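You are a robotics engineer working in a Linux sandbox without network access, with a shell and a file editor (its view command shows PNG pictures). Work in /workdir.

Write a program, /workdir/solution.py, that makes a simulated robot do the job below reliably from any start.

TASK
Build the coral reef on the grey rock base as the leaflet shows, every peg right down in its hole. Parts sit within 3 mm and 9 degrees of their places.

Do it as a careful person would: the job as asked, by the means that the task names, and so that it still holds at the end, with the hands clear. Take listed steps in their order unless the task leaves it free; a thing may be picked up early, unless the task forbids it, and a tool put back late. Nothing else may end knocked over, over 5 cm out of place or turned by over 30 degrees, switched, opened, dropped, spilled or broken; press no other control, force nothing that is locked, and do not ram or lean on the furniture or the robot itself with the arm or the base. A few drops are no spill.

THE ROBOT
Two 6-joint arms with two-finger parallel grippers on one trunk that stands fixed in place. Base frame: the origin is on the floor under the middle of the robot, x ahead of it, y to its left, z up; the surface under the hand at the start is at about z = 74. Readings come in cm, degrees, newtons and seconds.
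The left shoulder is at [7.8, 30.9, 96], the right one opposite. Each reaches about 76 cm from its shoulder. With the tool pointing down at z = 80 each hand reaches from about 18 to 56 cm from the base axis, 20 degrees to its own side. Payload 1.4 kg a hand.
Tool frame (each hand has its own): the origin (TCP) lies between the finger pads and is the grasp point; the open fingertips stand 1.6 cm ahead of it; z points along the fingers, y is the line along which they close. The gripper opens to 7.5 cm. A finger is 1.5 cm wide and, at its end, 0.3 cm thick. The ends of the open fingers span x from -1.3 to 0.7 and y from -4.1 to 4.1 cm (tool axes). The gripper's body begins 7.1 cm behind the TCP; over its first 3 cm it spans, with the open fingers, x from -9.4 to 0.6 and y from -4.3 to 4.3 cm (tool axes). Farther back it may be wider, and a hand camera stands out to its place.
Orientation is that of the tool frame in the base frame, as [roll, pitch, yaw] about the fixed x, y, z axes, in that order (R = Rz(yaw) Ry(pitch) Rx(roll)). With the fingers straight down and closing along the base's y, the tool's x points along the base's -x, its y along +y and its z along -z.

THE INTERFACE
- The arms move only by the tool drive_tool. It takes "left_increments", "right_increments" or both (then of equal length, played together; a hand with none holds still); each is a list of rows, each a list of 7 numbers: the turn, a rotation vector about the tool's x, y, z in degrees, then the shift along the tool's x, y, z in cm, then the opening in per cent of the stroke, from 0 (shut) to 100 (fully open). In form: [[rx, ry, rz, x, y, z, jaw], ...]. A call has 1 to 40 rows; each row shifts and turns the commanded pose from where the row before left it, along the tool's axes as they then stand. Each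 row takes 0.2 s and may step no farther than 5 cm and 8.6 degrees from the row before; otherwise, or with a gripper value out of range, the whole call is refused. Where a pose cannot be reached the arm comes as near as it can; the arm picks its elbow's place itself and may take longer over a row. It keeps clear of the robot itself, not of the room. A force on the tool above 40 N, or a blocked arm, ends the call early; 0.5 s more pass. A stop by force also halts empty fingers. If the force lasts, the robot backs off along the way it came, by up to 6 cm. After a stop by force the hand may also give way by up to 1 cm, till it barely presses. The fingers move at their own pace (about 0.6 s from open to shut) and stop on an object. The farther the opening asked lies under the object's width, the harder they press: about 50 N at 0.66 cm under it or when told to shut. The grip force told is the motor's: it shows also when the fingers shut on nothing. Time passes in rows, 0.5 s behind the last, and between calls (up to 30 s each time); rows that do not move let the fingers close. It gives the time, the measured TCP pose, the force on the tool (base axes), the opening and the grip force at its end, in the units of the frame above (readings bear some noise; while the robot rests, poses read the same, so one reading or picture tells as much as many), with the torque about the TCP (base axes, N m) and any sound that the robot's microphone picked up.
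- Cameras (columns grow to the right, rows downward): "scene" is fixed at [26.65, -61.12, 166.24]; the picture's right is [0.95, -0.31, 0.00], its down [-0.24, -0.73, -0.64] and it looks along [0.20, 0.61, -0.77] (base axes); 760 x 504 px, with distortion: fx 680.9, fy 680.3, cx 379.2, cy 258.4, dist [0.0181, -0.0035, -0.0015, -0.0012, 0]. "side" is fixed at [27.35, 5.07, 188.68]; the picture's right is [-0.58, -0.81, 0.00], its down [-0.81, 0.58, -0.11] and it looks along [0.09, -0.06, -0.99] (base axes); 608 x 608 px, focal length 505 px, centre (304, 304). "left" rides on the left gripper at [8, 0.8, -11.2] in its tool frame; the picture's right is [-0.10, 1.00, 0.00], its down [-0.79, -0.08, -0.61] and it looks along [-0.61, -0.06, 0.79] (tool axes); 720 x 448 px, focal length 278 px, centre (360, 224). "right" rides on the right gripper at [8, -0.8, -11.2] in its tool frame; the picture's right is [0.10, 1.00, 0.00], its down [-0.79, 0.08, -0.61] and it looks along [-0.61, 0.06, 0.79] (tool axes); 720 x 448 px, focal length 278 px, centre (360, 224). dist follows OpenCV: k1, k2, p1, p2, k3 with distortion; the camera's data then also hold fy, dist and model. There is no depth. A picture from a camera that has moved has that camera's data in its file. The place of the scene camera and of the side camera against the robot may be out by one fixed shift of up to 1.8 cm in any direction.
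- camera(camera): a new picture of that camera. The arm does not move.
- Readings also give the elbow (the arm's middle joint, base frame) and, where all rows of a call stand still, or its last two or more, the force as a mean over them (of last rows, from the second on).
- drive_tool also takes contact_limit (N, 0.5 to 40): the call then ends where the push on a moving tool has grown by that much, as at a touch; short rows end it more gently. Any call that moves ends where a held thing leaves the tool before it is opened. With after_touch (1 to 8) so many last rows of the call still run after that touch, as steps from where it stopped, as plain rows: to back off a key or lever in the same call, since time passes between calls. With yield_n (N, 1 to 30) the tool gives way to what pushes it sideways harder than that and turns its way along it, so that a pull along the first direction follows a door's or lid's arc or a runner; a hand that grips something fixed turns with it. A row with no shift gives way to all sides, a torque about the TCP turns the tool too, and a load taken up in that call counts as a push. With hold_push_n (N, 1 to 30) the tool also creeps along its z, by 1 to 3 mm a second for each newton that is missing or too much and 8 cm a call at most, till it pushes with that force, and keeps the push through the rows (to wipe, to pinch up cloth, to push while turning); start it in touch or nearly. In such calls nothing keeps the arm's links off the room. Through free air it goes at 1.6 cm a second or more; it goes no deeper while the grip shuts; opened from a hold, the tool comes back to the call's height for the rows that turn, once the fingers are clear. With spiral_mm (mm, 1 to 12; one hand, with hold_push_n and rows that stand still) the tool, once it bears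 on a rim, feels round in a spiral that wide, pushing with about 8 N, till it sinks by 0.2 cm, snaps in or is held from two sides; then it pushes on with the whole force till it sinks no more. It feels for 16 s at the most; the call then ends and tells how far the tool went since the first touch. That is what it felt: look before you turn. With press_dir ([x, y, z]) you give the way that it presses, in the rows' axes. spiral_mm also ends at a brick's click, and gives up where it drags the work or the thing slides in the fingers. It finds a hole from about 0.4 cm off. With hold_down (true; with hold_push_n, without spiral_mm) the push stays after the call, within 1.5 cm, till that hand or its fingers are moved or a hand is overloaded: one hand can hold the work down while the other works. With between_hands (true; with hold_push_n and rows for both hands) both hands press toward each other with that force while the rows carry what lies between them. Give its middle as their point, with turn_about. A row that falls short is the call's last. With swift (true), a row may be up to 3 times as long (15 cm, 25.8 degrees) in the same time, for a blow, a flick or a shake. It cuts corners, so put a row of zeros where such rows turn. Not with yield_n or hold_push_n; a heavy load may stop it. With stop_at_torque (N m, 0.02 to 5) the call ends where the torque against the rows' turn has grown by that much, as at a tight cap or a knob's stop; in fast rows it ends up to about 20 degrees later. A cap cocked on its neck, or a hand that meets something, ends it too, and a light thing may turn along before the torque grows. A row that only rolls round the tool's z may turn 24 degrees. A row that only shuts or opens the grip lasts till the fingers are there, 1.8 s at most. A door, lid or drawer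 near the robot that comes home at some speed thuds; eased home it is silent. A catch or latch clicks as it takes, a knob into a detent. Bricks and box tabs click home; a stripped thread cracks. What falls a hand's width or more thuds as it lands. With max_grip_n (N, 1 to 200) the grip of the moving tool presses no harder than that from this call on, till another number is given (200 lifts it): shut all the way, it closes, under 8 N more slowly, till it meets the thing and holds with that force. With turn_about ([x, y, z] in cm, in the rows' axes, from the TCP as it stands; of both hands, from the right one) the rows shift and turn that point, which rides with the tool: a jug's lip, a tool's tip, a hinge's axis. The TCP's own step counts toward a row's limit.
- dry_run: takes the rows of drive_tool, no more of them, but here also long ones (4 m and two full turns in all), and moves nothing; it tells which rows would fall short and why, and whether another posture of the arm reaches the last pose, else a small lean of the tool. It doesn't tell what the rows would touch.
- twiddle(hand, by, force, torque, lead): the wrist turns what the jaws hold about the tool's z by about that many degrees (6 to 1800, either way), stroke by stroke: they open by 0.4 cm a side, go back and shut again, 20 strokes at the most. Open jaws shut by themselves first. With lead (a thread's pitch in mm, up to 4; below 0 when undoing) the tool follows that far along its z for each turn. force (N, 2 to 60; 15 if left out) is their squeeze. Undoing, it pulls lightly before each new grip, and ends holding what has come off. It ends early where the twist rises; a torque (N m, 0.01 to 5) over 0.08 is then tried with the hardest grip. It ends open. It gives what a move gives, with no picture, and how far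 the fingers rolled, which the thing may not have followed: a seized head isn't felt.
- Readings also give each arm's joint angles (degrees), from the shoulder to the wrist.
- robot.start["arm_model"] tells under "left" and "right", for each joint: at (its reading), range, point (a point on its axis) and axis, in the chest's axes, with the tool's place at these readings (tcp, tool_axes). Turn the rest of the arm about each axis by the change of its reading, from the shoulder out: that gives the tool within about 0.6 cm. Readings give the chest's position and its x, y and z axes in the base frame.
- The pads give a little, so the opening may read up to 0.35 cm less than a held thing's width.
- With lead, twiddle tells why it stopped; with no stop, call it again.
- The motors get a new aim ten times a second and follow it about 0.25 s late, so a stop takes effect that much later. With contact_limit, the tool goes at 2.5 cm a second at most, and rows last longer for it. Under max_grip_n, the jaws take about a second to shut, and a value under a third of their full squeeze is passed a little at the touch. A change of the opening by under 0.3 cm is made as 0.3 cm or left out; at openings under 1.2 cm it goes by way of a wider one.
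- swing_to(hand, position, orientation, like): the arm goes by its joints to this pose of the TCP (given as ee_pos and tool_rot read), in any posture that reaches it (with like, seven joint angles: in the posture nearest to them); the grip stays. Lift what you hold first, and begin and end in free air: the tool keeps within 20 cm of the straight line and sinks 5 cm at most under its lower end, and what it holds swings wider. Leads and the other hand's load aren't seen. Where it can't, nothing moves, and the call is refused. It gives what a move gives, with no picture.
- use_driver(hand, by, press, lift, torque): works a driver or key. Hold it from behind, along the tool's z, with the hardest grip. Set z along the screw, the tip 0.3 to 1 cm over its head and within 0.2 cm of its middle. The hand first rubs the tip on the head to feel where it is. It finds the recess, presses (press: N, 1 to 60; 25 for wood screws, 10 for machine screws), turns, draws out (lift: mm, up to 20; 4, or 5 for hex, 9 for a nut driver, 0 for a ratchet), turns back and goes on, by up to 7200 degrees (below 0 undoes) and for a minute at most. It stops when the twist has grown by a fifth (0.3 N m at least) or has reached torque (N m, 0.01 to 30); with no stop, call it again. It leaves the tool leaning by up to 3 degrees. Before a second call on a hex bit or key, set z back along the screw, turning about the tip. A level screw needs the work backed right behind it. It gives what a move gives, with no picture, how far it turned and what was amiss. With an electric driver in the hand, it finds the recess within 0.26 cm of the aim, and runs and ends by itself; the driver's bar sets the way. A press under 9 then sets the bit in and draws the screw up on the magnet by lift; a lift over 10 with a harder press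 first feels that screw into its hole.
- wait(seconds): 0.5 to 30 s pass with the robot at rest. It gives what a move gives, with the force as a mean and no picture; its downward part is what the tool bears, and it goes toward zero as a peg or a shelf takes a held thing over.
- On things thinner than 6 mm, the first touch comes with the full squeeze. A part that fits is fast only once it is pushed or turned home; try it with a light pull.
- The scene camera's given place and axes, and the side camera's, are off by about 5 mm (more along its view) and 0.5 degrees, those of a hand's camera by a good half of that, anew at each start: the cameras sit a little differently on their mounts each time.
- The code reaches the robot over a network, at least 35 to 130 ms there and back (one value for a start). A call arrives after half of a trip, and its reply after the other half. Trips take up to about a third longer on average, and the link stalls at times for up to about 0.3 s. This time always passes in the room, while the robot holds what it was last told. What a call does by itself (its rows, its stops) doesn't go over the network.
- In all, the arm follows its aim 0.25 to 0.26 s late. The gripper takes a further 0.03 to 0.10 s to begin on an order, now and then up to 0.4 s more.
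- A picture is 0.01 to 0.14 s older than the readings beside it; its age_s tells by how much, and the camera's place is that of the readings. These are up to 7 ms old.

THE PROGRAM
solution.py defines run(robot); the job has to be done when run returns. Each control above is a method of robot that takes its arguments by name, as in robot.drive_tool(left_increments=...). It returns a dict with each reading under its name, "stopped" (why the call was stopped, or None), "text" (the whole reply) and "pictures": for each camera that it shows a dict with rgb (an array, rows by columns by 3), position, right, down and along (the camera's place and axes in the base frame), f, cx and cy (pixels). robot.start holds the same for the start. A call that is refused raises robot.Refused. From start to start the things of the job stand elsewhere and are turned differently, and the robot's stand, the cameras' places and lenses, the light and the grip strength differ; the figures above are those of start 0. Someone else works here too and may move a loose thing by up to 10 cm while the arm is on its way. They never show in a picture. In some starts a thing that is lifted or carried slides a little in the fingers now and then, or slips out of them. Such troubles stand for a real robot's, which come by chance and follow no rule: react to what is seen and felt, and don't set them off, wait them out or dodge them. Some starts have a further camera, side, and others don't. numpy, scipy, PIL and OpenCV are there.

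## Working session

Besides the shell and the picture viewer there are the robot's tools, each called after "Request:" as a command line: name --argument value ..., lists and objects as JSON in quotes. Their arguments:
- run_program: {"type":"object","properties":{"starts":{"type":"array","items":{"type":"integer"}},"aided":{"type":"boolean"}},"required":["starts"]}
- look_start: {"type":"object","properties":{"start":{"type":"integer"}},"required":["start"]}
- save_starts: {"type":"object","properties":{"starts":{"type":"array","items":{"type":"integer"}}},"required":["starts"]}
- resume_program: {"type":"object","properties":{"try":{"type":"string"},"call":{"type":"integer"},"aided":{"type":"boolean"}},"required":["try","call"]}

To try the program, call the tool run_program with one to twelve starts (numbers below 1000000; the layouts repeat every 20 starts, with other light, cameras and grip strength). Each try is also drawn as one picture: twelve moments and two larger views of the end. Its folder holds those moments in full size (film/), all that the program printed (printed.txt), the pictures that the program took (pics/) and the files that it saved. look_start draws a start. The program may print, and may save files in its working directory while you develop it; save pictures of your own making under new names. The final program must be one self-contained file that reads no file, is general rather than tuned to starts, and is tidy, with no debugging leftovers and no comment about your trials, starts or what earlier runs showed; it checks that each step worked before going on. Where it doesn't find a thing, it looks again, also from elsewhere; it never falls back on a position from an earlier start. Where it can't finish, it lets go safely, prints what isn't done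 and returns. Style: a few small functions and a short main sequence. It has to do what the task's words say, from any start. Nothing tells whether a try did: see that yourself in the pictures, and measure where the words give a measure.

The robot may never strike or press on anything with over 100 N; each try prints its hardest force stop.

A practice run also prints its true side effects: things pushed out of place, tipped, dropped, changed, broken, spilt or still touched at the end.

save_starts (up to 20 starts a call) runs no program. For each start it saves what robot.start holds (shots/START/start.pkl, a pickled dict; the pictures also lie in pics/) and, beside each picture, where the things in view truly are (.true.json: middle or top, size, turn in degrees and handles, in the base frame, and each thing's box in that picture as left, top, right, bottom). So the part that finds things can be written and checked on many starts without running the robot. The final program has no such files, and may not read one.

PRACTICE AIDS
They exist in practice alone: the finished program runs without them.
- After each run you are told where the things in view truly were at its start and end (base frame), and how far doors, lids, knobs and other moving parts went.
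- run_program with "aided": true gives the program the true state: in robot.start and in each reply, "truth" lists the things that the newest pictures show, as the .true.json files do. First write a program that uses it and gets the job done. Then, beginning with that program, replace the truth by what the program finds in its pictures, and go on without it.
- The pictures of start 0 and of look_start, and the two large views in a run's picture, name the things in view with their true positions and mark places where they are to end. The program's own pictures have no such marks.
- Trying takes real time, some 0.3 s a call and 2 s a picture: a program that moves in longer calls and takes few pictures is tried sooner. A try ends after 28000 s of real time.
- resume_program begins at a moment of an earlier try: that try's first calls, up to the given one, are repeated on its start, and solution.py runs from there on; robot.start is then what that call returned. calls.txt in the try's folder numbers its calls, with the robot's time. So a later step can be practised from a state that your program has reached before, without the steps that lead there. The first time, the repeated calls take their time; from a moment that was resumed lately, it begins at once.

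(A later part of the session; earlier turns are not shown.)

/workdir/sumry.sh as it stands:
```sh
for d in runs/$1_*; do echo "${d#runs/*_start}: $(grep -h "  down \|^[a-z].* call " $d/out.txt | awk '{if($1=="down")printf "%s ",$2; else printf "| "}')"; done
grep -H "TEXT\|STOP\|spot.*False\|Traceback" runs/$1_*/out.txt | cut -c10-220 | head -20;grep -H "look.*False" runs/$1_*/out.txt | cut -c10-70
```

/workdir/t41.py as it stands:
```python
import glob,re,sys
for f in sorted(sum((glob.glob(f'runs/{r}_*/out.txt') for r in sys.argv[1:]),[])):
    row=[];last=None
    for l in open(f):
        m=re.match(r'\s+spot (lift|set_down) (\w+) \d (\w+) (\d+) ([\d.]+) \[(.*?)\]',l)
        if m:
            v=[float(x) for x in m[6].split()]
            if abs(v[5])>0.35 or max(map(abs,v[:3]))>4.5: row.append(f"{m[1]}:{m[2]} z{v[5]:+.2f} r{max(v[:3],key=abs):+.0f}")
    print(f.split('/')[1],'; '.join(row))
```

```bash
cd /workdir && sh sumry.sh 015; python t41.py 015; awk '/^brain coral/{p=1} p' runs/015_start47/out.txt | cut -c1-200 | head -40
```

```text
20: | -0.01 | -0.06 | -0.01 | 0.00 | 0.03 | -0.05 | -0.07 | -0.04 | 0.05 | -0.05 | 0.03 | 0.03 | 0.07 
23: | 0.02 | 0.03 | -0.02 | 0.05 | -0.02 | -0.01 | -0.05 | 0.03 | 0.09 | 0.02 | 0.02 | 0.84 0.01 | 0.02 
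33: | -0.02 | 0.01 | -0.09 | -0.01 | -0.01 | 1.22 -0.03 | -0.08 | 0.02 | -0.04 | -0.01 | -0.01 | 0.02 | -0.00 
39: | 0.00 | -0.04 | -0.13 | 0.05 | -0.09 | 0.00 | -0.02 | 0.01 | -0.14 | -0.02 | 0.02 | -0.07 | -0.07 
40: | 0.66 -0.23 | -0.12 | -0.02 | 0.01 | 0.08 | 0.30 | -0.15 | -0.11 | -0.12 | 0.01 | -0.05 | -0.06 | 0.07 | 0.10 
42: | 0.06 | -0.00 | -0.21 | 0.07 | 0.01 | 0.01 | 0.10 | 0.01 | -0.04 | 0.10 | 0.05 | -0.08 | 0.07 
45: | 0.01 | -0.07 | -0.09 | 0.01 | -0.04 | 0.02 | -0.05 | 0.03 | -0.04 | 0.02 | -0.07 | -0.02 | -0.08 
46: | 0.87 0.03 | -0.07 | -0.05 | 0.01 | -0.03 | -0.12 | -0.09 | 0.00 | 0.01 | -0.05 | -0.01 | -0.00 | 0.07 
47: | 0.08 | 0.02 | -0.05 | -0.03 | 0.04 | 0.03 | 0.01 | -0.00 | 0.07 | 0.02 | | | | 
48: | -0.11 | -0.10 | -0.04 | -0.01 | 0.02 | -0.03 | -0.13 | -0.05 | 0.07 | -0.02 | -0.11 | 0.07 | 0.04 
49: | 0.01 | -0.03 | -0.04 | -0.05 | -0.06 | -0.05 | -0.06 | -0.01 | -0.04 | -0.02 | -0.05 | -0.04 | -0.03 
50: | 0.75 0.01 | -0.12 | -0.01 | 0.01 | 0.04 | -0.02 | -0.06 | -0.01 | 0.03 | -0.00 | 0.02 | -0.01 | -0.00 
start40/out.txt:    spot build sea_fan 1 False 14 0.44 [-0.04  0.08 -0.    0.02 -0.01  0.11]  
start42/out.txt:  TEXT 165 ['right hand out of reach, approached as far as the arm can: row 1 (row 1: the arm is stretched; short by 0.4 cm and 1.0 degrees)']
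start47/out.txt:  STOP 646 drive_tool stopped in row 5 (left hand): the held thing left the tool; the commanded pose is now the measured one
start47/out.txt:  TEXT 646 ['stopped in row 5 (left hand): the held thing left the tool; the commanded pose is now the measured one']
start47/out.txt:    spot take brain_coral 1 False 4 0.12 [ 0.13  0.13 -0.01  0.03 -0.03  0.3 ]  
start47/out.txt:    spot take brain_coral 1 False 9 0.28 [-0.12  0.23  0.    0.06  0.03  0.31]  
start47/out.txt:    spot take brain_coral 1 False 4 0.14 [ 0.15  0.2   0.01  0.04 -0.03  0.45]  
start47/out.txt:    spot take brain_coral 1 False 10 0.34 [ 0.11  0.1  -0.01  0.01 -0.03  0.32]  
start47/out.txt:    spot take brain_coral 1 False 4 0.14 [ 0.19  0.17 -0.01  0.04 -0.04  0.47]  
start47/out.txt:    spot take brain_coral 1 False 7 0.24 [ 0.1   0.11 -0.01  0.02 -0.02  0.3 ]  
start23/out.txt:   look 49 c 344 take l False 9 0.82 innov [ 
start33/out.txt:   look 50 c 339 lift l False 9 0.26 innov [ 
start40/out.txt:   look 53 c 370 take l False 9 0.64 innov [ 
start40/out.txt:   look 63 c 452 lift l False 21 0.30 innov [
start48/out.txt:   look 49 c 342 take l False 2 0.07 innov [-
start50/out.txt:   look 53 c 363 take l False 9 0.35 innov [ 
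015_start20 lift:rock_ledge z-0.31 r-9
015_start23 lift:rock_ledge z-0.22 r-8
015_start33 lift:rock_ledge z-0.35 r-5; set_down:plate_coral z+0.00 r+8
015_start39 lift:rock_ledge z-0.81 r-5
015_start40 lift:rock_ledge z-0.27 r-5; lift:rock_ledge z+0.19 r-5
015_start42 set_down:rock_pillar z-1.03 r+5; lift:rock_ledge z-0.51 r-6
015_start45 lift:rock_ledge z-0.13 r-5
015_start46 lift:rock_ledge z-0.39 r-10
015_start47 lift:rock_ledge z-0.35 r-8
015_start48 set_down:rock_pillar z-1.43 r-6; lift:rock_ledge z-0.63 r-4; set_down:rock_ledge z-0.61 r-0
015_start49 lift:rock_ledge z-0.28 r-7
015_start50 set_down:cup_coral z-0.37 r+3; set_down:cup_coral z+0.39 r-1; lift:rock_ledge z+0.80 r-8
brain coral call 621 left [-30.  30.   0.] t 721.5
   look 92 c 625 take l True 249 0.84 innov [-0.3  -0.   -0.06  0.02 -0.08  0.1 ] w 5.61 base [-0.   -0.02 -0.01] 
    spot take brain_coral 1 True 27 0.84 [ 0.07  0.06 -0.01 -0.02 -0.01  0.04]  
   settle 626 F [0.1, 0.4, 0.0] w 5.61 off [-0.28 -0.14 -0.38  0.19 -0.11  0.27]
   look 93 c 630 take l True 235 0.86 innov [-0.17  0.14  0.03 -0.03 -0.05 -0.01] w 5.61 base [-0.05 -0.02  0.01] 
    spot take brain_coral 1 True 31 0.97 [ 0.13  0.03  0.04 -0.01 -0.01  0.05]  
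   settle 634 F [-0.9, 0.1, 0.3] w 5.61 off [ 0.09  0.05  0.04  0.05 -0.01  0.04]
   look 94 c 638 take l True 186 0.82 innov [-0.09  0.11  0.02 -0.04  0.05 -0.01] w 3.83 base [-0.06 -0.02  0.  ] 
   look 95 c 644 lift l True 261 0.86 innov [-0.01  0.09  0.03 -0.02  0.01 -0.04] w 3.83 base [-0.1  -0.01  0.01] 
  STOP 646 drive_tool stopped in row 5 (left hand): the held thing left the tool; the commanded pose is now the measured one
  TEXT 646 ['stopped in row 5 (left hand): the held thing left the tool; the commanded pose is now the measured one']
PRINT Setback with the brain coral: stopped in row 5 (left hand): the held thing left the tool; the commanded pose is now the measured one.
brain coral call 651 left [-30.  30.   0.] t 759.3
   look 96 c 655 take l True 252 0.83 innov [-0.07 -0.06 -0.13  0.03 -0.06  0.02] w 5.61 base [-0.09 -0.01  0.02] 
    spot take brain_coral 1 False 4 0.12 [ 0.13  0.13 -0.01  0.03 -0.03  0.3 ]  
   settle 656 F [-1.1, -0.4, -1.3] w 5.61 off [ 0.01 -0.29 -0.18  0.03 -0.07  0.07]
   look 97 c 660 take l True 220 0.82 innov [-0.05  0.04 -0.02 -0.   -0.03 -0.  ] w 5.61 base [-0.07 -0.01  0.02] 
    spot take brain_coral 1 False 9 0.28 [-0.12  0.23  0.    0.06  0.03  0.31]  
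PRINT Setback with the brain coral: it is not to be seen where it should stand.
brain coral call 664 left [-45.  35.   0.] t 773.7
   look 98 c 667 take l True 200 0.82 innov [-0.03  0.06 -0.03 -0.03  0.02 -0.03] w 5.61 base [-0.1  -0.01  0.02] 
    spot take brain_coral 1 False 4 0.14 [ 0.15  0.2   0.01  0.04 -0.03  0.45]  
   settle 667 F [-0.5, -0.4, -0.4] w 5.61 off [ 0.02 -0.1   0.44 -0.11 -0.08  0.29]
   look 99 c 671 take l True 159 0.84 innov [-0.05  0.05 -0.01 -0.03  0.02 -0.01] w 5.61 base [-0.11 -0.02  0.01] 
    spot take brain_coral 1 False 10 0.34 [ 0.11  0.1  -0.01  0.01 -0.03  0.32]  
PRINT Setback with the brain coral: it is not to be seen where it should stand.
brain coral call 675 left [-45.  35.   0.] t 786.7
   look 100 c 678 take l True 189 0.79 innov [ 0.04  0.04  0.2  -0.01  0.11  0.  ] w 5.61 base [-0.11 -0.01  0.01] 
    spot take brain_coral 1 False 4 0.14 [ 0.19  0.17 -0.01  0.04 -0.04  0.47]  
   settle 679 F [-0.6, 0.1, -0.2] w 5.61 off [ 0.07 -0.41  0.04  0.07  0.1   0.21]
   look 101 c 683 take l True 168 0.88 innov [-0.08  0.    0.05 -0.01  0.03  0.  ] w 5.61 base [-0.12 -0.02  0.  ] 
    spot take brain_coral 1 False 7 0.24 [ 0.1   0.11 -0.01  0.02 -0.02  0.3 ]  
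PRINT Setback with the brain coral: it is not to be seen where it should stand.
PRINT Stopped: the brain coral could not be built in.
PRINT Not built in: brain coral, sea anemone, plate coral.
```

View /workdir/runs/015_start47/film.png

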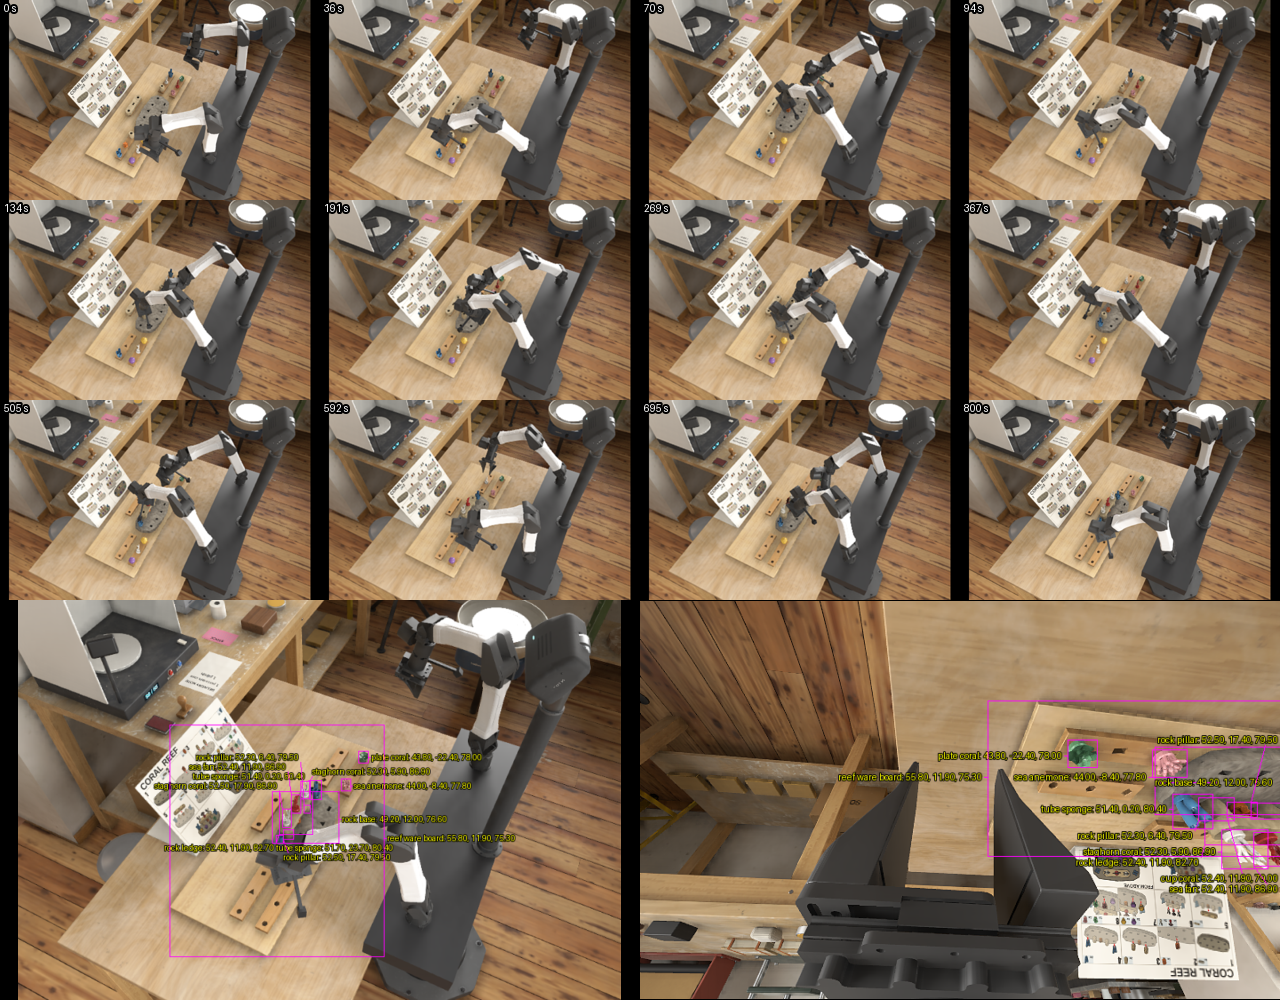

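```bash
cd /workdir && for s in 40 46 50; do echo == $s; awk '/^cup coral/{p=1} /^rock pillar/{p=0} p' runs/015_start$s/out.txt | cut -c1-150 | sed -n '8,30p'; done; echo == 23; awk '/^sea anemone/{p=1} /^plate/{p=0} p' runs/015_start23/out.txt | cut -c1-150 | sed -n '8,30p'
```

```text
== 40
   look 4 c 32 take l True 67 0.68 innov [ 0.04  0.01  0.   -0.03  0.02 -0.  ] w 2.62 base [0.01 0.   0.  ] 
   look 5 c 38 lift l True 110 0.75 innov [-0.    0.1   0.18 -0.02 -0.06 -0.06] w 2.62 base [0.01 0.   0.  ] 
   look 6 c 44 set_down l True 115 0.53 innov [ 0.49 -0.22 -0.01  0.29  0.35  0.05] w 2.62 base [0.01 0.   0.  ] 
   look 7 c 46 set_down r True 177 0.88 innov [-0.53 -0.27  0.    0.07 -0.23 -0.12] w 7.51 base [ 0.04 -0.   -0.01] 
    spot set_down cup_coral 2 True 54 0.61 [ 3.11  0.63 -0.59 -0.01 -0.    0.07]  
   settle 48 F [1.0, -0.1, -0.2] w 2.59 off [-0.07  0.29 -0.08 -0.05  0.04 -0.08]
   look 8 c 53 set_down l True 123 0.54 innov [ 0.34 -0.11 -0.22  0.06 -0.07 -0.1 ] w 2.59 base [ 0.04 -0.   -0.01] 
   look 9 c 56 set_down r True 178 0.87 innov [-0.07 -0.03 -0.01  0.   -0.02  0.  ] w 7.51 base [ 0.09 -0.01 -0.01] 
    spot set_down cup_coral 2 True 50 0.60 [-0.02 -0.32  0.22 -0.01  0.05  0.07]  
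   hover 58 F [-1.1, 1.5, -0.3] w 2.59 off [ 0.11  0.12  0.23 -0.11  0.01  1.4 ]
   down 0.66 68 F [-2.7, 1.0, 4.7] w 2.59 off [ 0.09  0.13 -0.07 -0.    0.03  0.7 ]
   look 10 c 77 set_down l True 106 0.49 innov [ 0.14  0.07 -0.   -0.02  0.05 -0.07] w 2.59 base [ 0.09 -0.01 -0.01] 
   look 11 c 79 set_down r True 264 0.90 innov [ 0.24  0.05  0.41 -0.14  0.23  0.03] w 7.51 base [ 0.02 -0.   -0.01] 
    spot set_down cup_coral 2 True 65 0.75 [ 1.12 -0.29  0.5   0.02 -0.01 -0.02]  
   settle 81 F [0.9, -0.1, 0.7] w 2.59 off [-0.01 -0.54  0.08  0.01 -0.02  0.52]
   look 12 c 86 set_down l True 128 0.56 innov [ 0.15 -0.21 -0.12  0.03 -0.02  0.03] w 2.59 base [-0.19 -0.03  0.01] 
   look 13 c 89 set_down r True 260 0.88 innov [ 0.02  0.01 -0.07 -0.04  0.02  0.  ] w 7.51 base [-0.08 -0.02  0.01] 
    spot set_down cup_coral 2 True 50 0.60 [-0.52  0.21  0.36 -0.03 -0.03  0.01]  
   hover 91 F [-0.9, -0.4, 0.0] w 2.59 off [-0.1   0.46 -0.07 -0.14  0.03  1.29]
   down -0.23 106 F [-3.4, 0.7, 6.7] w 2.59 off [-0.2   0.18 -0.92  0.1  -0.05 -0.15]
   look 14 c 115 build l True 112 0.54 innov [-0.05  0.01 -0.12 -0.   -0.02  0.04] w 4.59 base [-0.08 -0.02  0.01] 
    spot build cup_coral 1 True 21 0.66 [ 0.05  0.01 -0.    0.02 -0.    0.11]  
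== 46
   look 4 c 31 take l True 72 0.73 innov [-0.03 -0.03  0.15  0.03  0.05 -0.02] w 2.57 base [ 0.01 -0.01 -0.01] 
   look 5 c 37 lift l True 116 0.82 innov [-0.02  0.07 -0.03 -0.02 -0.04 -0.05] w 2.55 base [ 0.01 -0.01 -0.01] 
   look 6 c 42 set_down l True 152 0.71 innov [ 0.39 -0.2   0.05  0.24  0.25  0.05] w 2.55 base [-0.09 -0.01 -0.01] 
   look 7 c 44 set_down r True 178 0.88 innov [-0.53 -0.07 -0.01  0.17 -0.18 -0.22] w 7.5 base [-0.   -0.02 -0.01] 
    spot set_down cup_coral 2 True 61 0.69 [ 2.89  1.48  0.14 -0.03 -0.07  0.05]  
   settle 45 F [1.7, -0.5, -0.4] w 2.55 off [ 1.47  0.97  0.01 -0.06  0.08 -0.34]
   look 8 c 50 set_down l True 168 0.75 innov [ 0.33 -0.02 -0.18 -0.07 -0.09 -0.04] w 2.55 base [-0.08 -0.01  0.01] 
   look 9 c 53 set_down r True 181 0.87 innov [-0.05 -0.06  0.04  0.    0.02  0.01] w 7.5 base [-0.03 -0.02  0.  ] 
    spot set_down cup_coral 2 True 56 0.66 [-0.16  0.06  0.41 -0.03  0.03  0.05]  
   hover 55 F [-0.3, 0.0, -1.0] w 2.55 off [ 0.07  0.02 -0.   -0.09  0.04  1.42]
   down 0.87 63 F [-1.3, 0.3, 3.0] w 2.55 off [-0.14  0.02 -0.18 -0.07  0.01  0.86]
   look 10 c 69 set_down l True 157 0.74 innov [ 0.16 -0.01 -0.05 -0.    0.04 -0.03] w 2.55 base [-0.09 -0.02  0.02] 
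   look 11 c 72 set_down r True 178 0.87 innov [-0.03  0.02 -0.01 -0.03  0.02  0.  ] w 7.5 base [ 0.   -0.03  0.01] 
    spot set_down cup_coral 2 True 67 0.78 [ 1.63 -2.14  2.19  0.07  0.05 -0.02]  
   settle 72 F [1.1, -0.4, -1.2] w 2.55 off [ 1.44 -2.04  2.01 -0.09  0.04  0.14]
   look 12 c 77 set_down l True 166 0.74 innov [ 0.17 -0.08 -0.03 -0.   -0.02  0.  ] w 2.55 base [-0.05 -0.03  0.01] 
   look 13 c 80 set_down r True 183 0.91 innov [-0.05 -0.05  0.02 -0.01  0.01 -0.02] w 7.5 base [-0.01 -0.04  0.01] 
    spot set_down cup_coral 2 True 70 0.82 [-0.48  0.2   0.61 -0.04 -0.02  0.04]  
   hover 82 F [-0.3, -0.7, 0.4] w 2.55 off [-0.31 -0.17  0.07  0.14  0.01  1.57]
   down 0.03 91 F [-0.7, -0.1, 2.3] w 2.55 off [-0.31 -0.17 -0.03  0.03  0.01  0.06]
   look 14 c 99 build l True 159 0.77 innov [ 0.1   0.02 -0.04 -0.02 -0.   -0.01] w 4.55 base [-0.08 -0.04  0.02] 
    spot build cup_coral 1 True 23 0.79 [-0.05  0.07  0.03  0.03  0.02  0.07]  
== 50
   look 4 c 30 take l True 60 0.62 innov [ 0.01  0.03  0.11 -0.01  0.04 -0.06] w 2.58 base [-0.06 -0.01 -0.01] 
   look 5 c 35 lift l True 81 0.66 innov [-0.07 -0.01  0.08 -0.   -0.02 -0.04] w 2.56 base [-0.06 -0.01 -0.01] 
   look 6 c 40 set_down l True 122 0.56 innov [ 0.27  0.23  0.01  0.15  0.26 -0.13] w 2.55 base [-0.12 -0.01 -0.01] 
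   look 7 c 42 set_down r True 212 0.91 innov [ 0.21 -0.67 -0.15  0.18 -0.04  0.03] w 7.5 base [-0.05 -0.   -0.01] 
    spot set_down cup_coral 2 True 70 0.84 [ 1.24 -1.54  0.47  0.02 -0.    0.17]  
   settle 43 F [-0.7, 0.1, -0.1] w 2.56 off [ 0.47 -0.57 -0.03  0.07 -0.08  0.35]
   look 8 c 48 set_down l True 126 0.57 innov [ 0.14  0.01 -0.26 -0.05 -0.12 -0.04] w 2.56 base [-0.08 -0.    0.  ] 
   look 9 c 51 set_down r True 200 0.87 innov [-0.   -0.03  0.02 -0.    0.01 -0.  ] w 7.5 base [-0.01 -0.01  0.  ] 
    spot set_down cup_coral 2 True 61 0.67 [ 2.62 -0.28  0.74 -0.03  0.23 -0.37] FAR1 
   hover 53 F [1.0, 0.0, -0.4] w 2.58 off [ 0.65  0.53 -0.02 -0.18  0.08  1.07]
   down 0.75 63 F [3.5, -0.5, 1.7] w 2.58 off [-0.58 -2.14  0.06  0.41 -0.11  0.78]
   look 10 c 70 set_down l True 128 0.59 innov [ 0.18  0.09  0.04 -0.02  0.11 -0.06] w 2.56 base [-0.09 -0.01 -0.01] 
   look 11 c 72 set_down r True 185 0.93 innov [-0.18 -0.14 -0.01 -0.03  0.01 -0.04] w 7.5 base [-0.01 -0.01 -0.01] 
    spot set_down cup_coral 2 True 63 0.77 [ 0.78 -1.39 -0.78  0.06 -0.13  0.39]  
   settle 72 F [-0.1, 0.0, -0.5] w 2.56 off [ 0.42 -2.97 -0.63  0.3  -0.    0.34]
   look 12 c 77 set_down l True 113 0.52 innov [ 0.08 -0.07 -0.17 -0.02 -0.07  0.  ] w 2.58 base [-0.01 -0.01 -0.01] 
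   look 13 c 80 set_down r True 169 0.87 innov [-0.01  0.    0.08 -0.02 -0.   -0.  ] w 7.5 base [ 0.   -0.01 -0.01] 
    spot set_down cup_coral 2 True 59 0.77 [ 0.35  0.32  0.21 -0.03 -0.01 -0.  ]  
   hover 82 F [1.1, -0.8, -0.7] w 2.58 off [-0.1   0.03 -0.01 -0.03  0.03  1.43]
   down 0.01 94 F [-0.6, -0.8, 1.3] w 2.59 off [-0.13 -0.54 -0.1   0.12  0.01  0.07]
   look 14 c 103 build l True 92 0.46 innov [ 0.04  0.08 -0.09 -0.09 -0.1   0.01] w 4.56 base [ 0.   -0.01 -0.01] 
    spot build cup_coral 1 True 29 0.91 [-0.08  0.1  -0.01  0.01  0.05 -0.02]  
== 23
   look 103 c 719 take r True 125 0.86 innov [ 0.01  0.08 -0.08  0.02 -0.07 -0.03] w 3.33 base [-0.02 -0.01  0.04] 
   look 104 c 725 lift r True 154 0.91 innov [-0.01  0.06 -0.04  0.01 -0.05 -0.03] w 3.33 base [-0.02 -0.01  0.05] 
   look 105 c 732 set_down r True 181 0.82 innov [-0.28 -0.15  0.01  0.09 -0.06 -0.2 ] w 3.33 base [-0.01 -0.01  0.05] 
   look 106 c 734 set_down l True 131 0.80 innov [ 0.3   0.03  0.35  0.05  0.13 -0.02] w 5.63 base [-0.02 -0.01  0.05] 
    spot set_down sea_anemone 2 True 97 0.92 [ 0.35 -0.26 -1.26 -0.07  0.05  0.07]  
   settle 734 F [0.1, 0.1, 0.6] w 3.33 off [-0.2  -0.06 -1.02 -0.2   0.    0.02]
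   look 107 c 739 set_down r True 144 0.75 innov [-0.1  -0.13  0.16 -0.06  0.11  0.  ] w 3.33 base [-0.01 -0.01  0.05] 
   look 108 c 741 set_down l True 123 0.81 innov [ 0.03  0.03  0.04 -0.    0.01 -0.  ] w 5.63 base [-0.04 -0.01  0.05] 
    spot set_down sea_anemone 2 True 86 0.83 [-0.24 -0.41  0.12  0.    0.    0.  ]  
   hover 743 F [-0.6, -0.9, 0.7] w 3.33 off [-0.13 -0.04  0.15  0.04 -0.08  1.34]
   down 0.84 751 F [-0.6, -0.8, 3.4] w 3.33 off [ 0.52 -0.7   0.09  0.05  0.03  0.86]
   look 109 c 757 set_down r True 179 0.82 innov [-0.08 -0.07  0.04  0.02 -0.01 -0.02] w 3.33 base [-0.03 -0.01  0.05] 
   look 110 c 759 set_down l True 132 0.80 innov [ 0.03 -0.03  0.02  0.01  0.    0.02] w 5.63 base [-0.03 -0.01  0.06] 
    spot set_down sea_anemone 2 True 91 0.86 [-0.37  0.63  0.62 -0.02 -0.02  0.01]  
   settle 759 F [0.1, -0.1, -1.3] w 3.33 off [-0.04  0.44  0.58 -0.02 -0.12 -0.03]
   look 111 c 764 set_down r True 154 0.80 innov [-0.08 -0.1  -0.14  0.1  -0.1   0.03] w 3.33 base [-0.03 -0.01  0.05] 
   look 112 c 767 set_down l True 130 0.81 innov [ 0.03  0.01  0.   -0.01  0.    0.01] w 5.63 base [-0.05 -0.02  0.06] 
    spot set_down sea_anemone 2 True 90 0.86 [-0.2   0.27 -0.19 -0.01  0.01 -0.01]  
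   hover 769 F [-0.9, -1.3, -0.4] w 3.33 off [-0.33  0.16 -0.11 -0.1  -0.1   1.23]
   down 0.01 778 F [0.5, 0.2, 1.5] w 3.33 off [-0.24 -0.02 -0.11  0.05  0.05  0.04]
   look 113 c 786 build r True 181 0.85 innov [-0.08 -0.08 -0.06  0.04 -0.04 -0.01] w 5.42 base [-0.05 -0.02  0.06] 
    spot build sea_anemone 1 True 31 0.97 [ 0.04  0.12 -0.02  0.01 -0.01  0.06]  
```

```bash
cd /workdir && for s in 33 40; do echo == $s; awk '/^rock ledge/{p=1} /^sea fan/{p=0} p' runs/015_start$s/out.txt | cut -c1-150 | sed -n '8,46p'; done
```

```text
== 33
   look 49 c 330 take l True 30 0.81 innov [ 0.28 -0.4  -0.2   0.13  0.1  -0.  ] w 5.05 base [ 0.03 -0.05  0.01] 
   look 50 c 339 lift l False 9 0.26 innov [ 0.19  0.37  0.16 -0.13  0.19 -0.12] w 4.47 base [ 0.03 -0.05  0.01] 
    spot lift rock_ledge 1 True 53 0.95 [-4.57 -0.4  -4.46  0.12 -0.15 -0.35]  
   look 51 c 345 set_down l True 73 0.83 innov [0.2  0.08 0.31 0.   0.2  0.01] w 4.47 base [ 0.01 -0.05  0.01] 
   look 52 c 347 set_down r True 186 0.90 innov [-0.39 -0.21 -0.15  0.05 -0.18 -0.11] w 5.39 base [ 0.02 -0.03  0.01] 
    spot set_down rock_ledge 2 True 104 0.85 [-0.24 -0.26  0.1   0.02 -0.14 -0.07]  
   settle 347 F [-0.3, -0.9, -2.2] w 4.47 off [ 0.18 -0.2   0.31 -0.25  0.16  0.4 ]
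   look 53 c 352 set_down l True 71 0.93 innov [ 0.03  0.01  0.16  0.02  0.05 -0.01] w 4.47 base [ 0.04 -0.03  0.01] 
   look 54 c 355 set_down r True 178 0.87 innov [-0.03 -0.04  0.02  0.   -0.02 -0.01] w 5.39 base [ 0.05 -0.03  0.02] 
    spot set_down rock_ledge 2 True 95 0.81 [-0.09  0.28  0.04 -0.01 -0.02 -0.  ]  
   hover 357 F [-1.0, -0.5, -3.6] w 4.47 off [ 0.06  0.63  0.04 -0.16 -0.02  1.18]
   down 1.22 361 F [-1.3, 0.8, -4.6] w 4.47 off [-0.12  0.02 -0.11  0.09 -0.11  1.47]
   look 55 c 366 set_down l True 72 0.80 innov [-0.    0.08 -0.   -0.03  0.   -0.05] w 4.47 base [-0.01 -0.03  0.02] 
   look 56 c 369 set_down r True 177 0.87 innov [-0.04 -0.04  0.02 -0.   -0.01 -0.02] w 5.39 base [ 0.04 -0.02  0.02] 
    spot set_down rock_ledge 2 True 91 0.73 [ 0.14  0.1   0.05 -0.01  0.03  0.01]  
   settle 369 F [-0.1, 0.7, -3.6] w 4.47 off [ 0.28  0.39 -0.21  0.04 -0.01  0.46]
   look 57 c 375 set_down l True 65 0.80 innov [-0.03 -0.01  0.02  0.   -0.    0.01] w 4.46 base [ 0.03 -0.02  0.01] 
   look 58 c 378 set_down r True 180 0.88 innov [-0.03 -0.03  0.01  0.02 -0.01 -0.02] w 5.39 base [ 0.06 -0.03  0.01] 
    spot set_down rock_ledge 2 True 94 0.78 [-0.06  0.17  0.06 -0.   -0.04 -0.02]  
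   hover 380 F [0.7, -0.2, -2.6] w 4.46 off [-0.29 -0.14  0.04 -0.04  0.06  1.69]
   down -0.03 390 F [-1.9, 0.2, -0.9] w 4.46 off [-0.46 -0.4   0.2  -0.07 -0.12  0.  ]
   look 59 c 397 build l True 129 0.83 innov [-0.19  0.02 -0.05 -0.02 -0.1   0.02] w 6.16 base [ 0.1  -0.03  0.01] 
    spot build rock_ledge 1 True 52 0.93 [-0.11  0.25  0.5   0.02 -0.    0.02]  
== 40
   look 53 c 370 take l False 9 0.64 innov [ 0.11 -0.14  0.05  0.08  0.1  -0.04] w 4.94 base [ 0.08 -0.01 -0.05] 
   look 54 c 379 lift l True 27 0.55 innov [ 0.24  0.14  0.17 -0.01  0.15 -0.17] w 4.56 base [ 0.08 -0.01 -0.05] 
    spot lift rock_ledge 1 True 31 0.55 [-2.7  -0.31 -5.32 -0.09  0.05 -0.27]  
   look 55 c 385 set_down l True 44 0.53 innov [ 0.13 -0.2   0.32  0.14  0.09  0.09] w 4.54 base [ 0.08 -0.01 -0.05] 
   look 56 c 387 set_down r True 166 0.81 innov [-0.21 -0.13 -0.31  0.05 -0.15 -0.07] w 5.32 base [ 0.04 -0.02 -0.04] 
    spot set_down rock_ledge 2 True 61 0.60 [-0.28 -0.51 -0.36 -0.01 -0.23 -0.08]  
   settle 388 F [0.8, 0.5, -1.0] w 4.54 off [-0.08 -0.67 -0.22  0.04 -0.17  0.34]
   look 57 c 393 set_down l True 51 0.58 innov [ 0.02 -0.05  0.09  0.03  0.02  0.07] w 4.54 base [ 0.04 -0.02 -0.04] 
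   look 58 c 396 set_down r True 170 0.83 innov [-0.01 -0.03 -0.01 -0.01 -0.    0.01] w 5.32 base [ 0.01 -0.02 -0.04] 
    spot set_down rock_ledge 2 True 65 0.56 [-0.19 -0.07 -0.45 -0.02 -0.16 -0.06]  
   hover 398 F [0.5, -0.3, -2.5] w 4.54 off [ 0.04 -0.04 -0.25 -0.05 -0.05  1.3 ]
   down 0.30 417 F [-2.8, 3.2, 9.6] w 4.37 off [-1.97 -1.39  0.68  0.46 -0.02  0.31]
   look 59 c 425 build l True 69 0.48 innov [-0.02 -0.19 -0.17  0.04 -0.04  0.08] w 6.18 base [ 0.01 -0.02 -0.04] 
    spot build rock_ledge 1 True 35 0.62 [-5.47  1.71  6.18  0.57  0.08  0.64] FAR1 
rock ledge call 426 left [-90.  30.   0.] t 508.7
   look 60 c 430 take l True 74 0.45 innov [ 0.06 -0.12  0.12  0.09  0.14  0.01] w 6.18 base [ 0.01 -0.02 -0.04] 
    spot take rock_ledge 1 True 38 0.68 [-5.68  2.54  6.49  0.58  0.02  0.51] FAR1 
   settle 431 F [1.9, -0.7, -0.8] w 6.18 off [ 0.03 -0.08 -0.04  0.08  0.06  0.19]
   look 61 c 434 take l True 63 0.42 innov [0.12 0.03 0.07 0.01 0.12 0.01] w 6.18 base [ 0.01 -0.02 -0.04] 
    spot take rock_ledge 1 True 34 0.61 [-5.73  2.2   6.39  0.56  0.06  0.54] FAR1 
   settle 439 F [-1.2, -0.8, -0.4] w 6.18 off [ 0.21  0.09 -0.16 -0.09  0.04 -0.03]
   look 62 c 443 take l True 56 0.42 innov [ 0.01 -0.05  0.09  0.05  0.08  0.02] w 4.48 base [ 0.01 -0.02 -0.04] 
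   look 63 c 452 lift l False 21 0.30 innov [ 0.09  0.21 -0.07 -0.09  0.03 -0.07] w 4.4 base [ 0.01 -0.02 -0.04] 
    spot lift rock_ledge 1 True 38 0.68 [-5.42  0.31  1.66  0.2   0.14  0.19]  
   look 64 c 456 set_down l True 29 0.40 innov [ 0.1   0.2  -0.07 -0.08  0.01 -0.08] w 4.4 base [ 0.01 -0.02 -0.04] 
   look 65 c 458 set_down r True 179 0.87 innov [-0.   -0.1  -0.13  0.01 -0.02 -0.  ] w 5.32 base [-0.03 -0.01 -0.03] 
    spot set_down rock_ledge 2 True 65 0.65 [ 0.47 -0.61 -0.13  0.01 -0.01 -0.07]  
   settle 460 F [3.3, -0.5, -3.4] w 4.4 off [-0.29 -0.25 -0.22  0.    0.03  0.18]
   look 66 c 465 set_down l True 40 0.55 innov [ 0.1  -0.06 -0.12  0.02  0.05 -0.04] w 4.4 base [-0.03 -0.01 -0.03] 
   look 67 c 468 set_down r True 174 0.85 innov [ 0.    0.    0.01 -0.   -0.   -0.  ] w 5.32 base [-0.01 -0.02 -0.03] 
    spot set_down rock_ledge 2 True 67 0.60 [ 0.13  0.21 -0.11 -0.01  0.04  0.02]  
   hover 470 F [0.8, 0.8, -2.3] w 4.4 off [ 0.08 -0.11 -0.03  0.03  0.03  1.58]
   down -0.15 480 F [0.4, -0.6, -1.0] w 4.4 off [-0.03 -0.46  0.16 -0.02  0.01 -0.11]
   look 68 c 488 build l True 92 0.54 innov [-0.17  0.03 -0.12 -0.05 -0.11  0.04] w 6.21 base [-0.01 -0.02 -0.03] 
    spot build rock_ledge 1 True 36 0.64 [ 0.01  0.04  0.16  0.02 -0.03 -0.04]  
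```

```bash
cd /workdir
grep -h "FAR" runs/015_*/out.txt | cut -c1-120; echo; for d in runs/009_* runs/010_* runs/011_* runs/012_*; do echo "${d#runs/}: $(grep -h "  down " $d/out.txt | sed 's/.*off \[//; s/\].*//' | awk '{printf "%s ",$6}')"; done | cut -c1-150; sed -n 642,650p runs/015_start47/calls.txt | cut -c1-260
```

```text
    spot build rock_ledge 1 True 35 0.62 [-5.47  1.71  6.18  0.57  0.08  0.64] FAR1 
    spot take rock_ledge 1 True 38 0.68 [-5.68  2.54  6.49  0.58  0.02  0.51] FAR1 
    spot take rock_ledge 1 True 34 0.61 [-5.73  2.2   6.39  0.56  0.06  0.54] FAR1 
    spot set_down rock_pillar 2 True 24 0.55 [ 4.18 -3.18  4.54  0.02  0.16 -1.03] FAR2 
    spot set_down rock_pillar 2 True 29 0.69 [-2.37  2.35 -0.26  0.12 -0.05 -0.2 ] FAR1 
    spot set_down tube_sponge 2 True 43 0.64 [ 0.73 -2.35 -1.04 -0.13  0.06  0.12] FAR1 
    spot set_down rock_pillar 2 True 30 0.81 [-2.62 -5.71 -1.89 -0.   -0.21 -1.43] FAR1 
    spot set_down cup_coral 2 True 61 0.67 [ 2.62 -0.28  0.74 -0.03  0.23 -0.37] FAR1 
    spot lift rock_ledge 1 True 41 0.73 [-8.44 -1.2  -1.6   0.04 -0.53  0.8 ] FAR2 

009_start0: 0.63 -0.07 0.63 -0.03 0.6 -0.08 0.75 -0.04 0.82 -0.05 0.87 -0.08 0.86 -0.18 0.69 -0.06 1.06 1.04 0.81 -0.18 0.74 -0.07 0.92 -0.09 0.62 -0.
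009_start1: 0.72 -0.25 0.52 -0.09 0.8 -0.13 0.77 -0.17 0.82 -0.1 0.83 -0.02 0.73 -0.18 0.75 -0.13 0.27 -0.11 0.75 -0.17 0.57 -0.14 0.48 0.35 0.72 -0.1
009_start10: 0.63 -0.05 0.94 -0. 0.78 -0.16 0.58 -0.05 0.49 -0.11 1. -0.02 0.64 -0.16 0.84 -0.07 0.77 -0.14 0.73 -0.09 0.65 -0. 0.76 0.74 0.81 -0.18 
009_start11: 0.84 -0.04 0.61 -0.04 1.03 -0.07 0.49 -0.13 0.88 -0.05 0.95 -0.01 0.93 -0.05 0.72 -0.11 0.88 -0.03 0.73 -0.08 0.74 -0.05 0.96 -0.02 0.43 
009_start12: 0.81 -0.2 0.45 -0.12 0.71 -0.14 0.65 -0.24 0.89 -0.01 0.92 0.87 0.6 -0.04 0.47 -0.04 0.72 -0.06 0.69 -0.17 0.62 -0.08 0.7 -0.08 0.73 -0.1
009_start14: 0.88 -0.07 0.57 -0.11 0.67 -0.04 0.65 -0.14 0.66 -0.03 1.01 -0.12 0.66 -0.24 0.62 -0.23 0.63 -0.03 0.79 -0.23 0.63 -0.12 0.91 -0.03 0.83 
009_start3: 0.58 -0.1 0.62 -0. 0.38 0.03 0.71 -0.07 0.74 -0.02 0.55 0.03 0.84 -0.1 0.78 -0.06 0.66 0.39 0.6 -0.04 0.92 -0.04 0.7 -0.04 
009_start4: 0.67 -0.07 0.49 -0.1 0.88 -0.1 0.6 -0.05 0.85 -0.03 0.78 -0.05 0.55 -0.11 0.78 -0.16 0.82 -0.12 0.63 -0.04 0.69 -0.03 0.88 0.76 0.79 -0.1 
009_start6: 0.94 -0.05 0.65 -0.06 0.83 -0.17 0.46 -0.03 0.79 -0.14 1.04 -0.02 0.84 -0.1 0.44 0.04 0.54 -0.11 0.65 -0.2 0.52 -0.08 0.85 0.82 0.55 -0.21
009_start7: 0.67 -0.06 0.79 -0.03 0.62 -0.11 0.61 -0.11 0.56 -0.07 0.98 -0.03 0.82 -0.2 0.62 -0.07 0.83 -0.13 0.64 -0.14 0.86 -0.05 0.83 -0.07 0.81 -0
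009_start8: 0.85 -0.14 0.81 -0.14 0.91 -0.11 0.73 -0.2 0.45 0.07 0.81 -0.21 0.73 -0.18 0.81 -0.23 0.3 0.21 0.72 -0.27 0.66 -0.16 0.94 -0.05 0.57 -0.02
009_start9: 0.24 0.01 0.82 -0.06 0.66 -0.1 0.6 -0. 0.47 -0.07 0.88 -0.09 0.81 -0.11 0.63 -0.13 0.72 -0.16 0.63 -0.07 0.97 0.01 0.95 -0.07 
010_start13: 
011_start1002: -0.07 -0.06 -0.04 -0.07 1.14 -0.04 0.01 -0.12 -0.08 -0.08 -0.11 -0.07 -0.04 -0. 
011_start123: 0.66 0.69 0.69 -0.05 0.67 -0.15 -0.13 0.05 -0.06 -0.14 -0.18 
011_start15: -0.14 -0.1 -0.02 0. -0.11 -0.01 -0.18 -0.09 0.01 -0.2 -0.05 -0.03 -0.01 
011_start16: -0.03 -0.02 -0.1 -0.14 -0.11 -0.86 -1.06 -1.01 -0.11 -0.06 -0.16 -0.09 
011_start17: 0.02 -0.02 -0.04 -0.13 0.04 0.03 -0.19 -0.12 0.08 -0.09 -0.03 -0.05 0.11 
011_start18: -0.01 -0.01 -0.02 -0.09 0.06 -0.88 -0.79 
011_start19: -0.04 -0.06 -0.09 -0.16 -0.05 -0.04 -0.27 -0.08 -0.02 -0.17 -0.05 -0.05 -0.09 
011_start249: -0.01 -0.01 -0.06 -0.12 -0.08 0.04 -0.1 -0.08 -0.05 -0.06 -0. -0.03 -0.02 
011_start4365: -0.14 -0.05 -0.02 0.01 -0.05 -0.01 -0.06 0.01 0.04 -0.1 0.12 -0.04 -0.02 
011_start523454: -0.1 -0.04 -0.01 -0.11 -0.02 -0.05 -0.17 -0.1 -0.02 -0.17 -0.06 -0.01 -0.02 
011_start70007: -0.01 -0.03 -0.01 -0.14 0.04 -0.02 -0.13 -0.15 0.02 -0.19 -0.08 -0.08 -0.06 
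011_start88811: -0.02 0.14 -0.09 -0.12 -0. 0.07 -0.16 -0.09 -0.16 -0.12 -0. -0.08 -0.16 
012_start21: 0.02 0.02 0.01 0.07 0. 0.04 -0.02 1.18 2.97 0.96 2.22 2.28 2.48 2.32 
012_start22: 0.04 -0.01 0.09 -0.01 0.03 -0.04 -0.02 -0.02 0.08 -0.01 0.03 0.1 0.09 
012_start24: 1.33 2.11 2.29 2.19 2.14 2.06 1.76 
012_start28: -0.01 1.14 -0.06 -0.21 0.01 0.06 0.02 -0.11 -0.05 0.11 -0.05 -0.07 -0.03 0.12 
012_start32: 0.8 2.02 2.5 2.52 2.51 2.5 2.53 
012_start36: 0.01 0.02 -0.16 0.03 0.05 0.03 0.01 0.06 0.07 0.08 0.08 0.95 0.04 -0.01 
012_start38: 0.72 2.28 2.14 2.2 2.21 2.22 2.66 
012_start43: 0.03 0.05 -0.05 0.07 0.06 0.03 -0.03 0.02 0.09 0.04 0.06 0.06 0.09 
642 749.0 s wait
643 750.1 s wait
644 750.1 s camera
645 751.2 s drive_tool
646 752.7 s drive_tool
647 754.2 s drive_tool
648 755.4 s drive_tool
649 756.5 s drive_tool
650 757.9 s drive_tool
```

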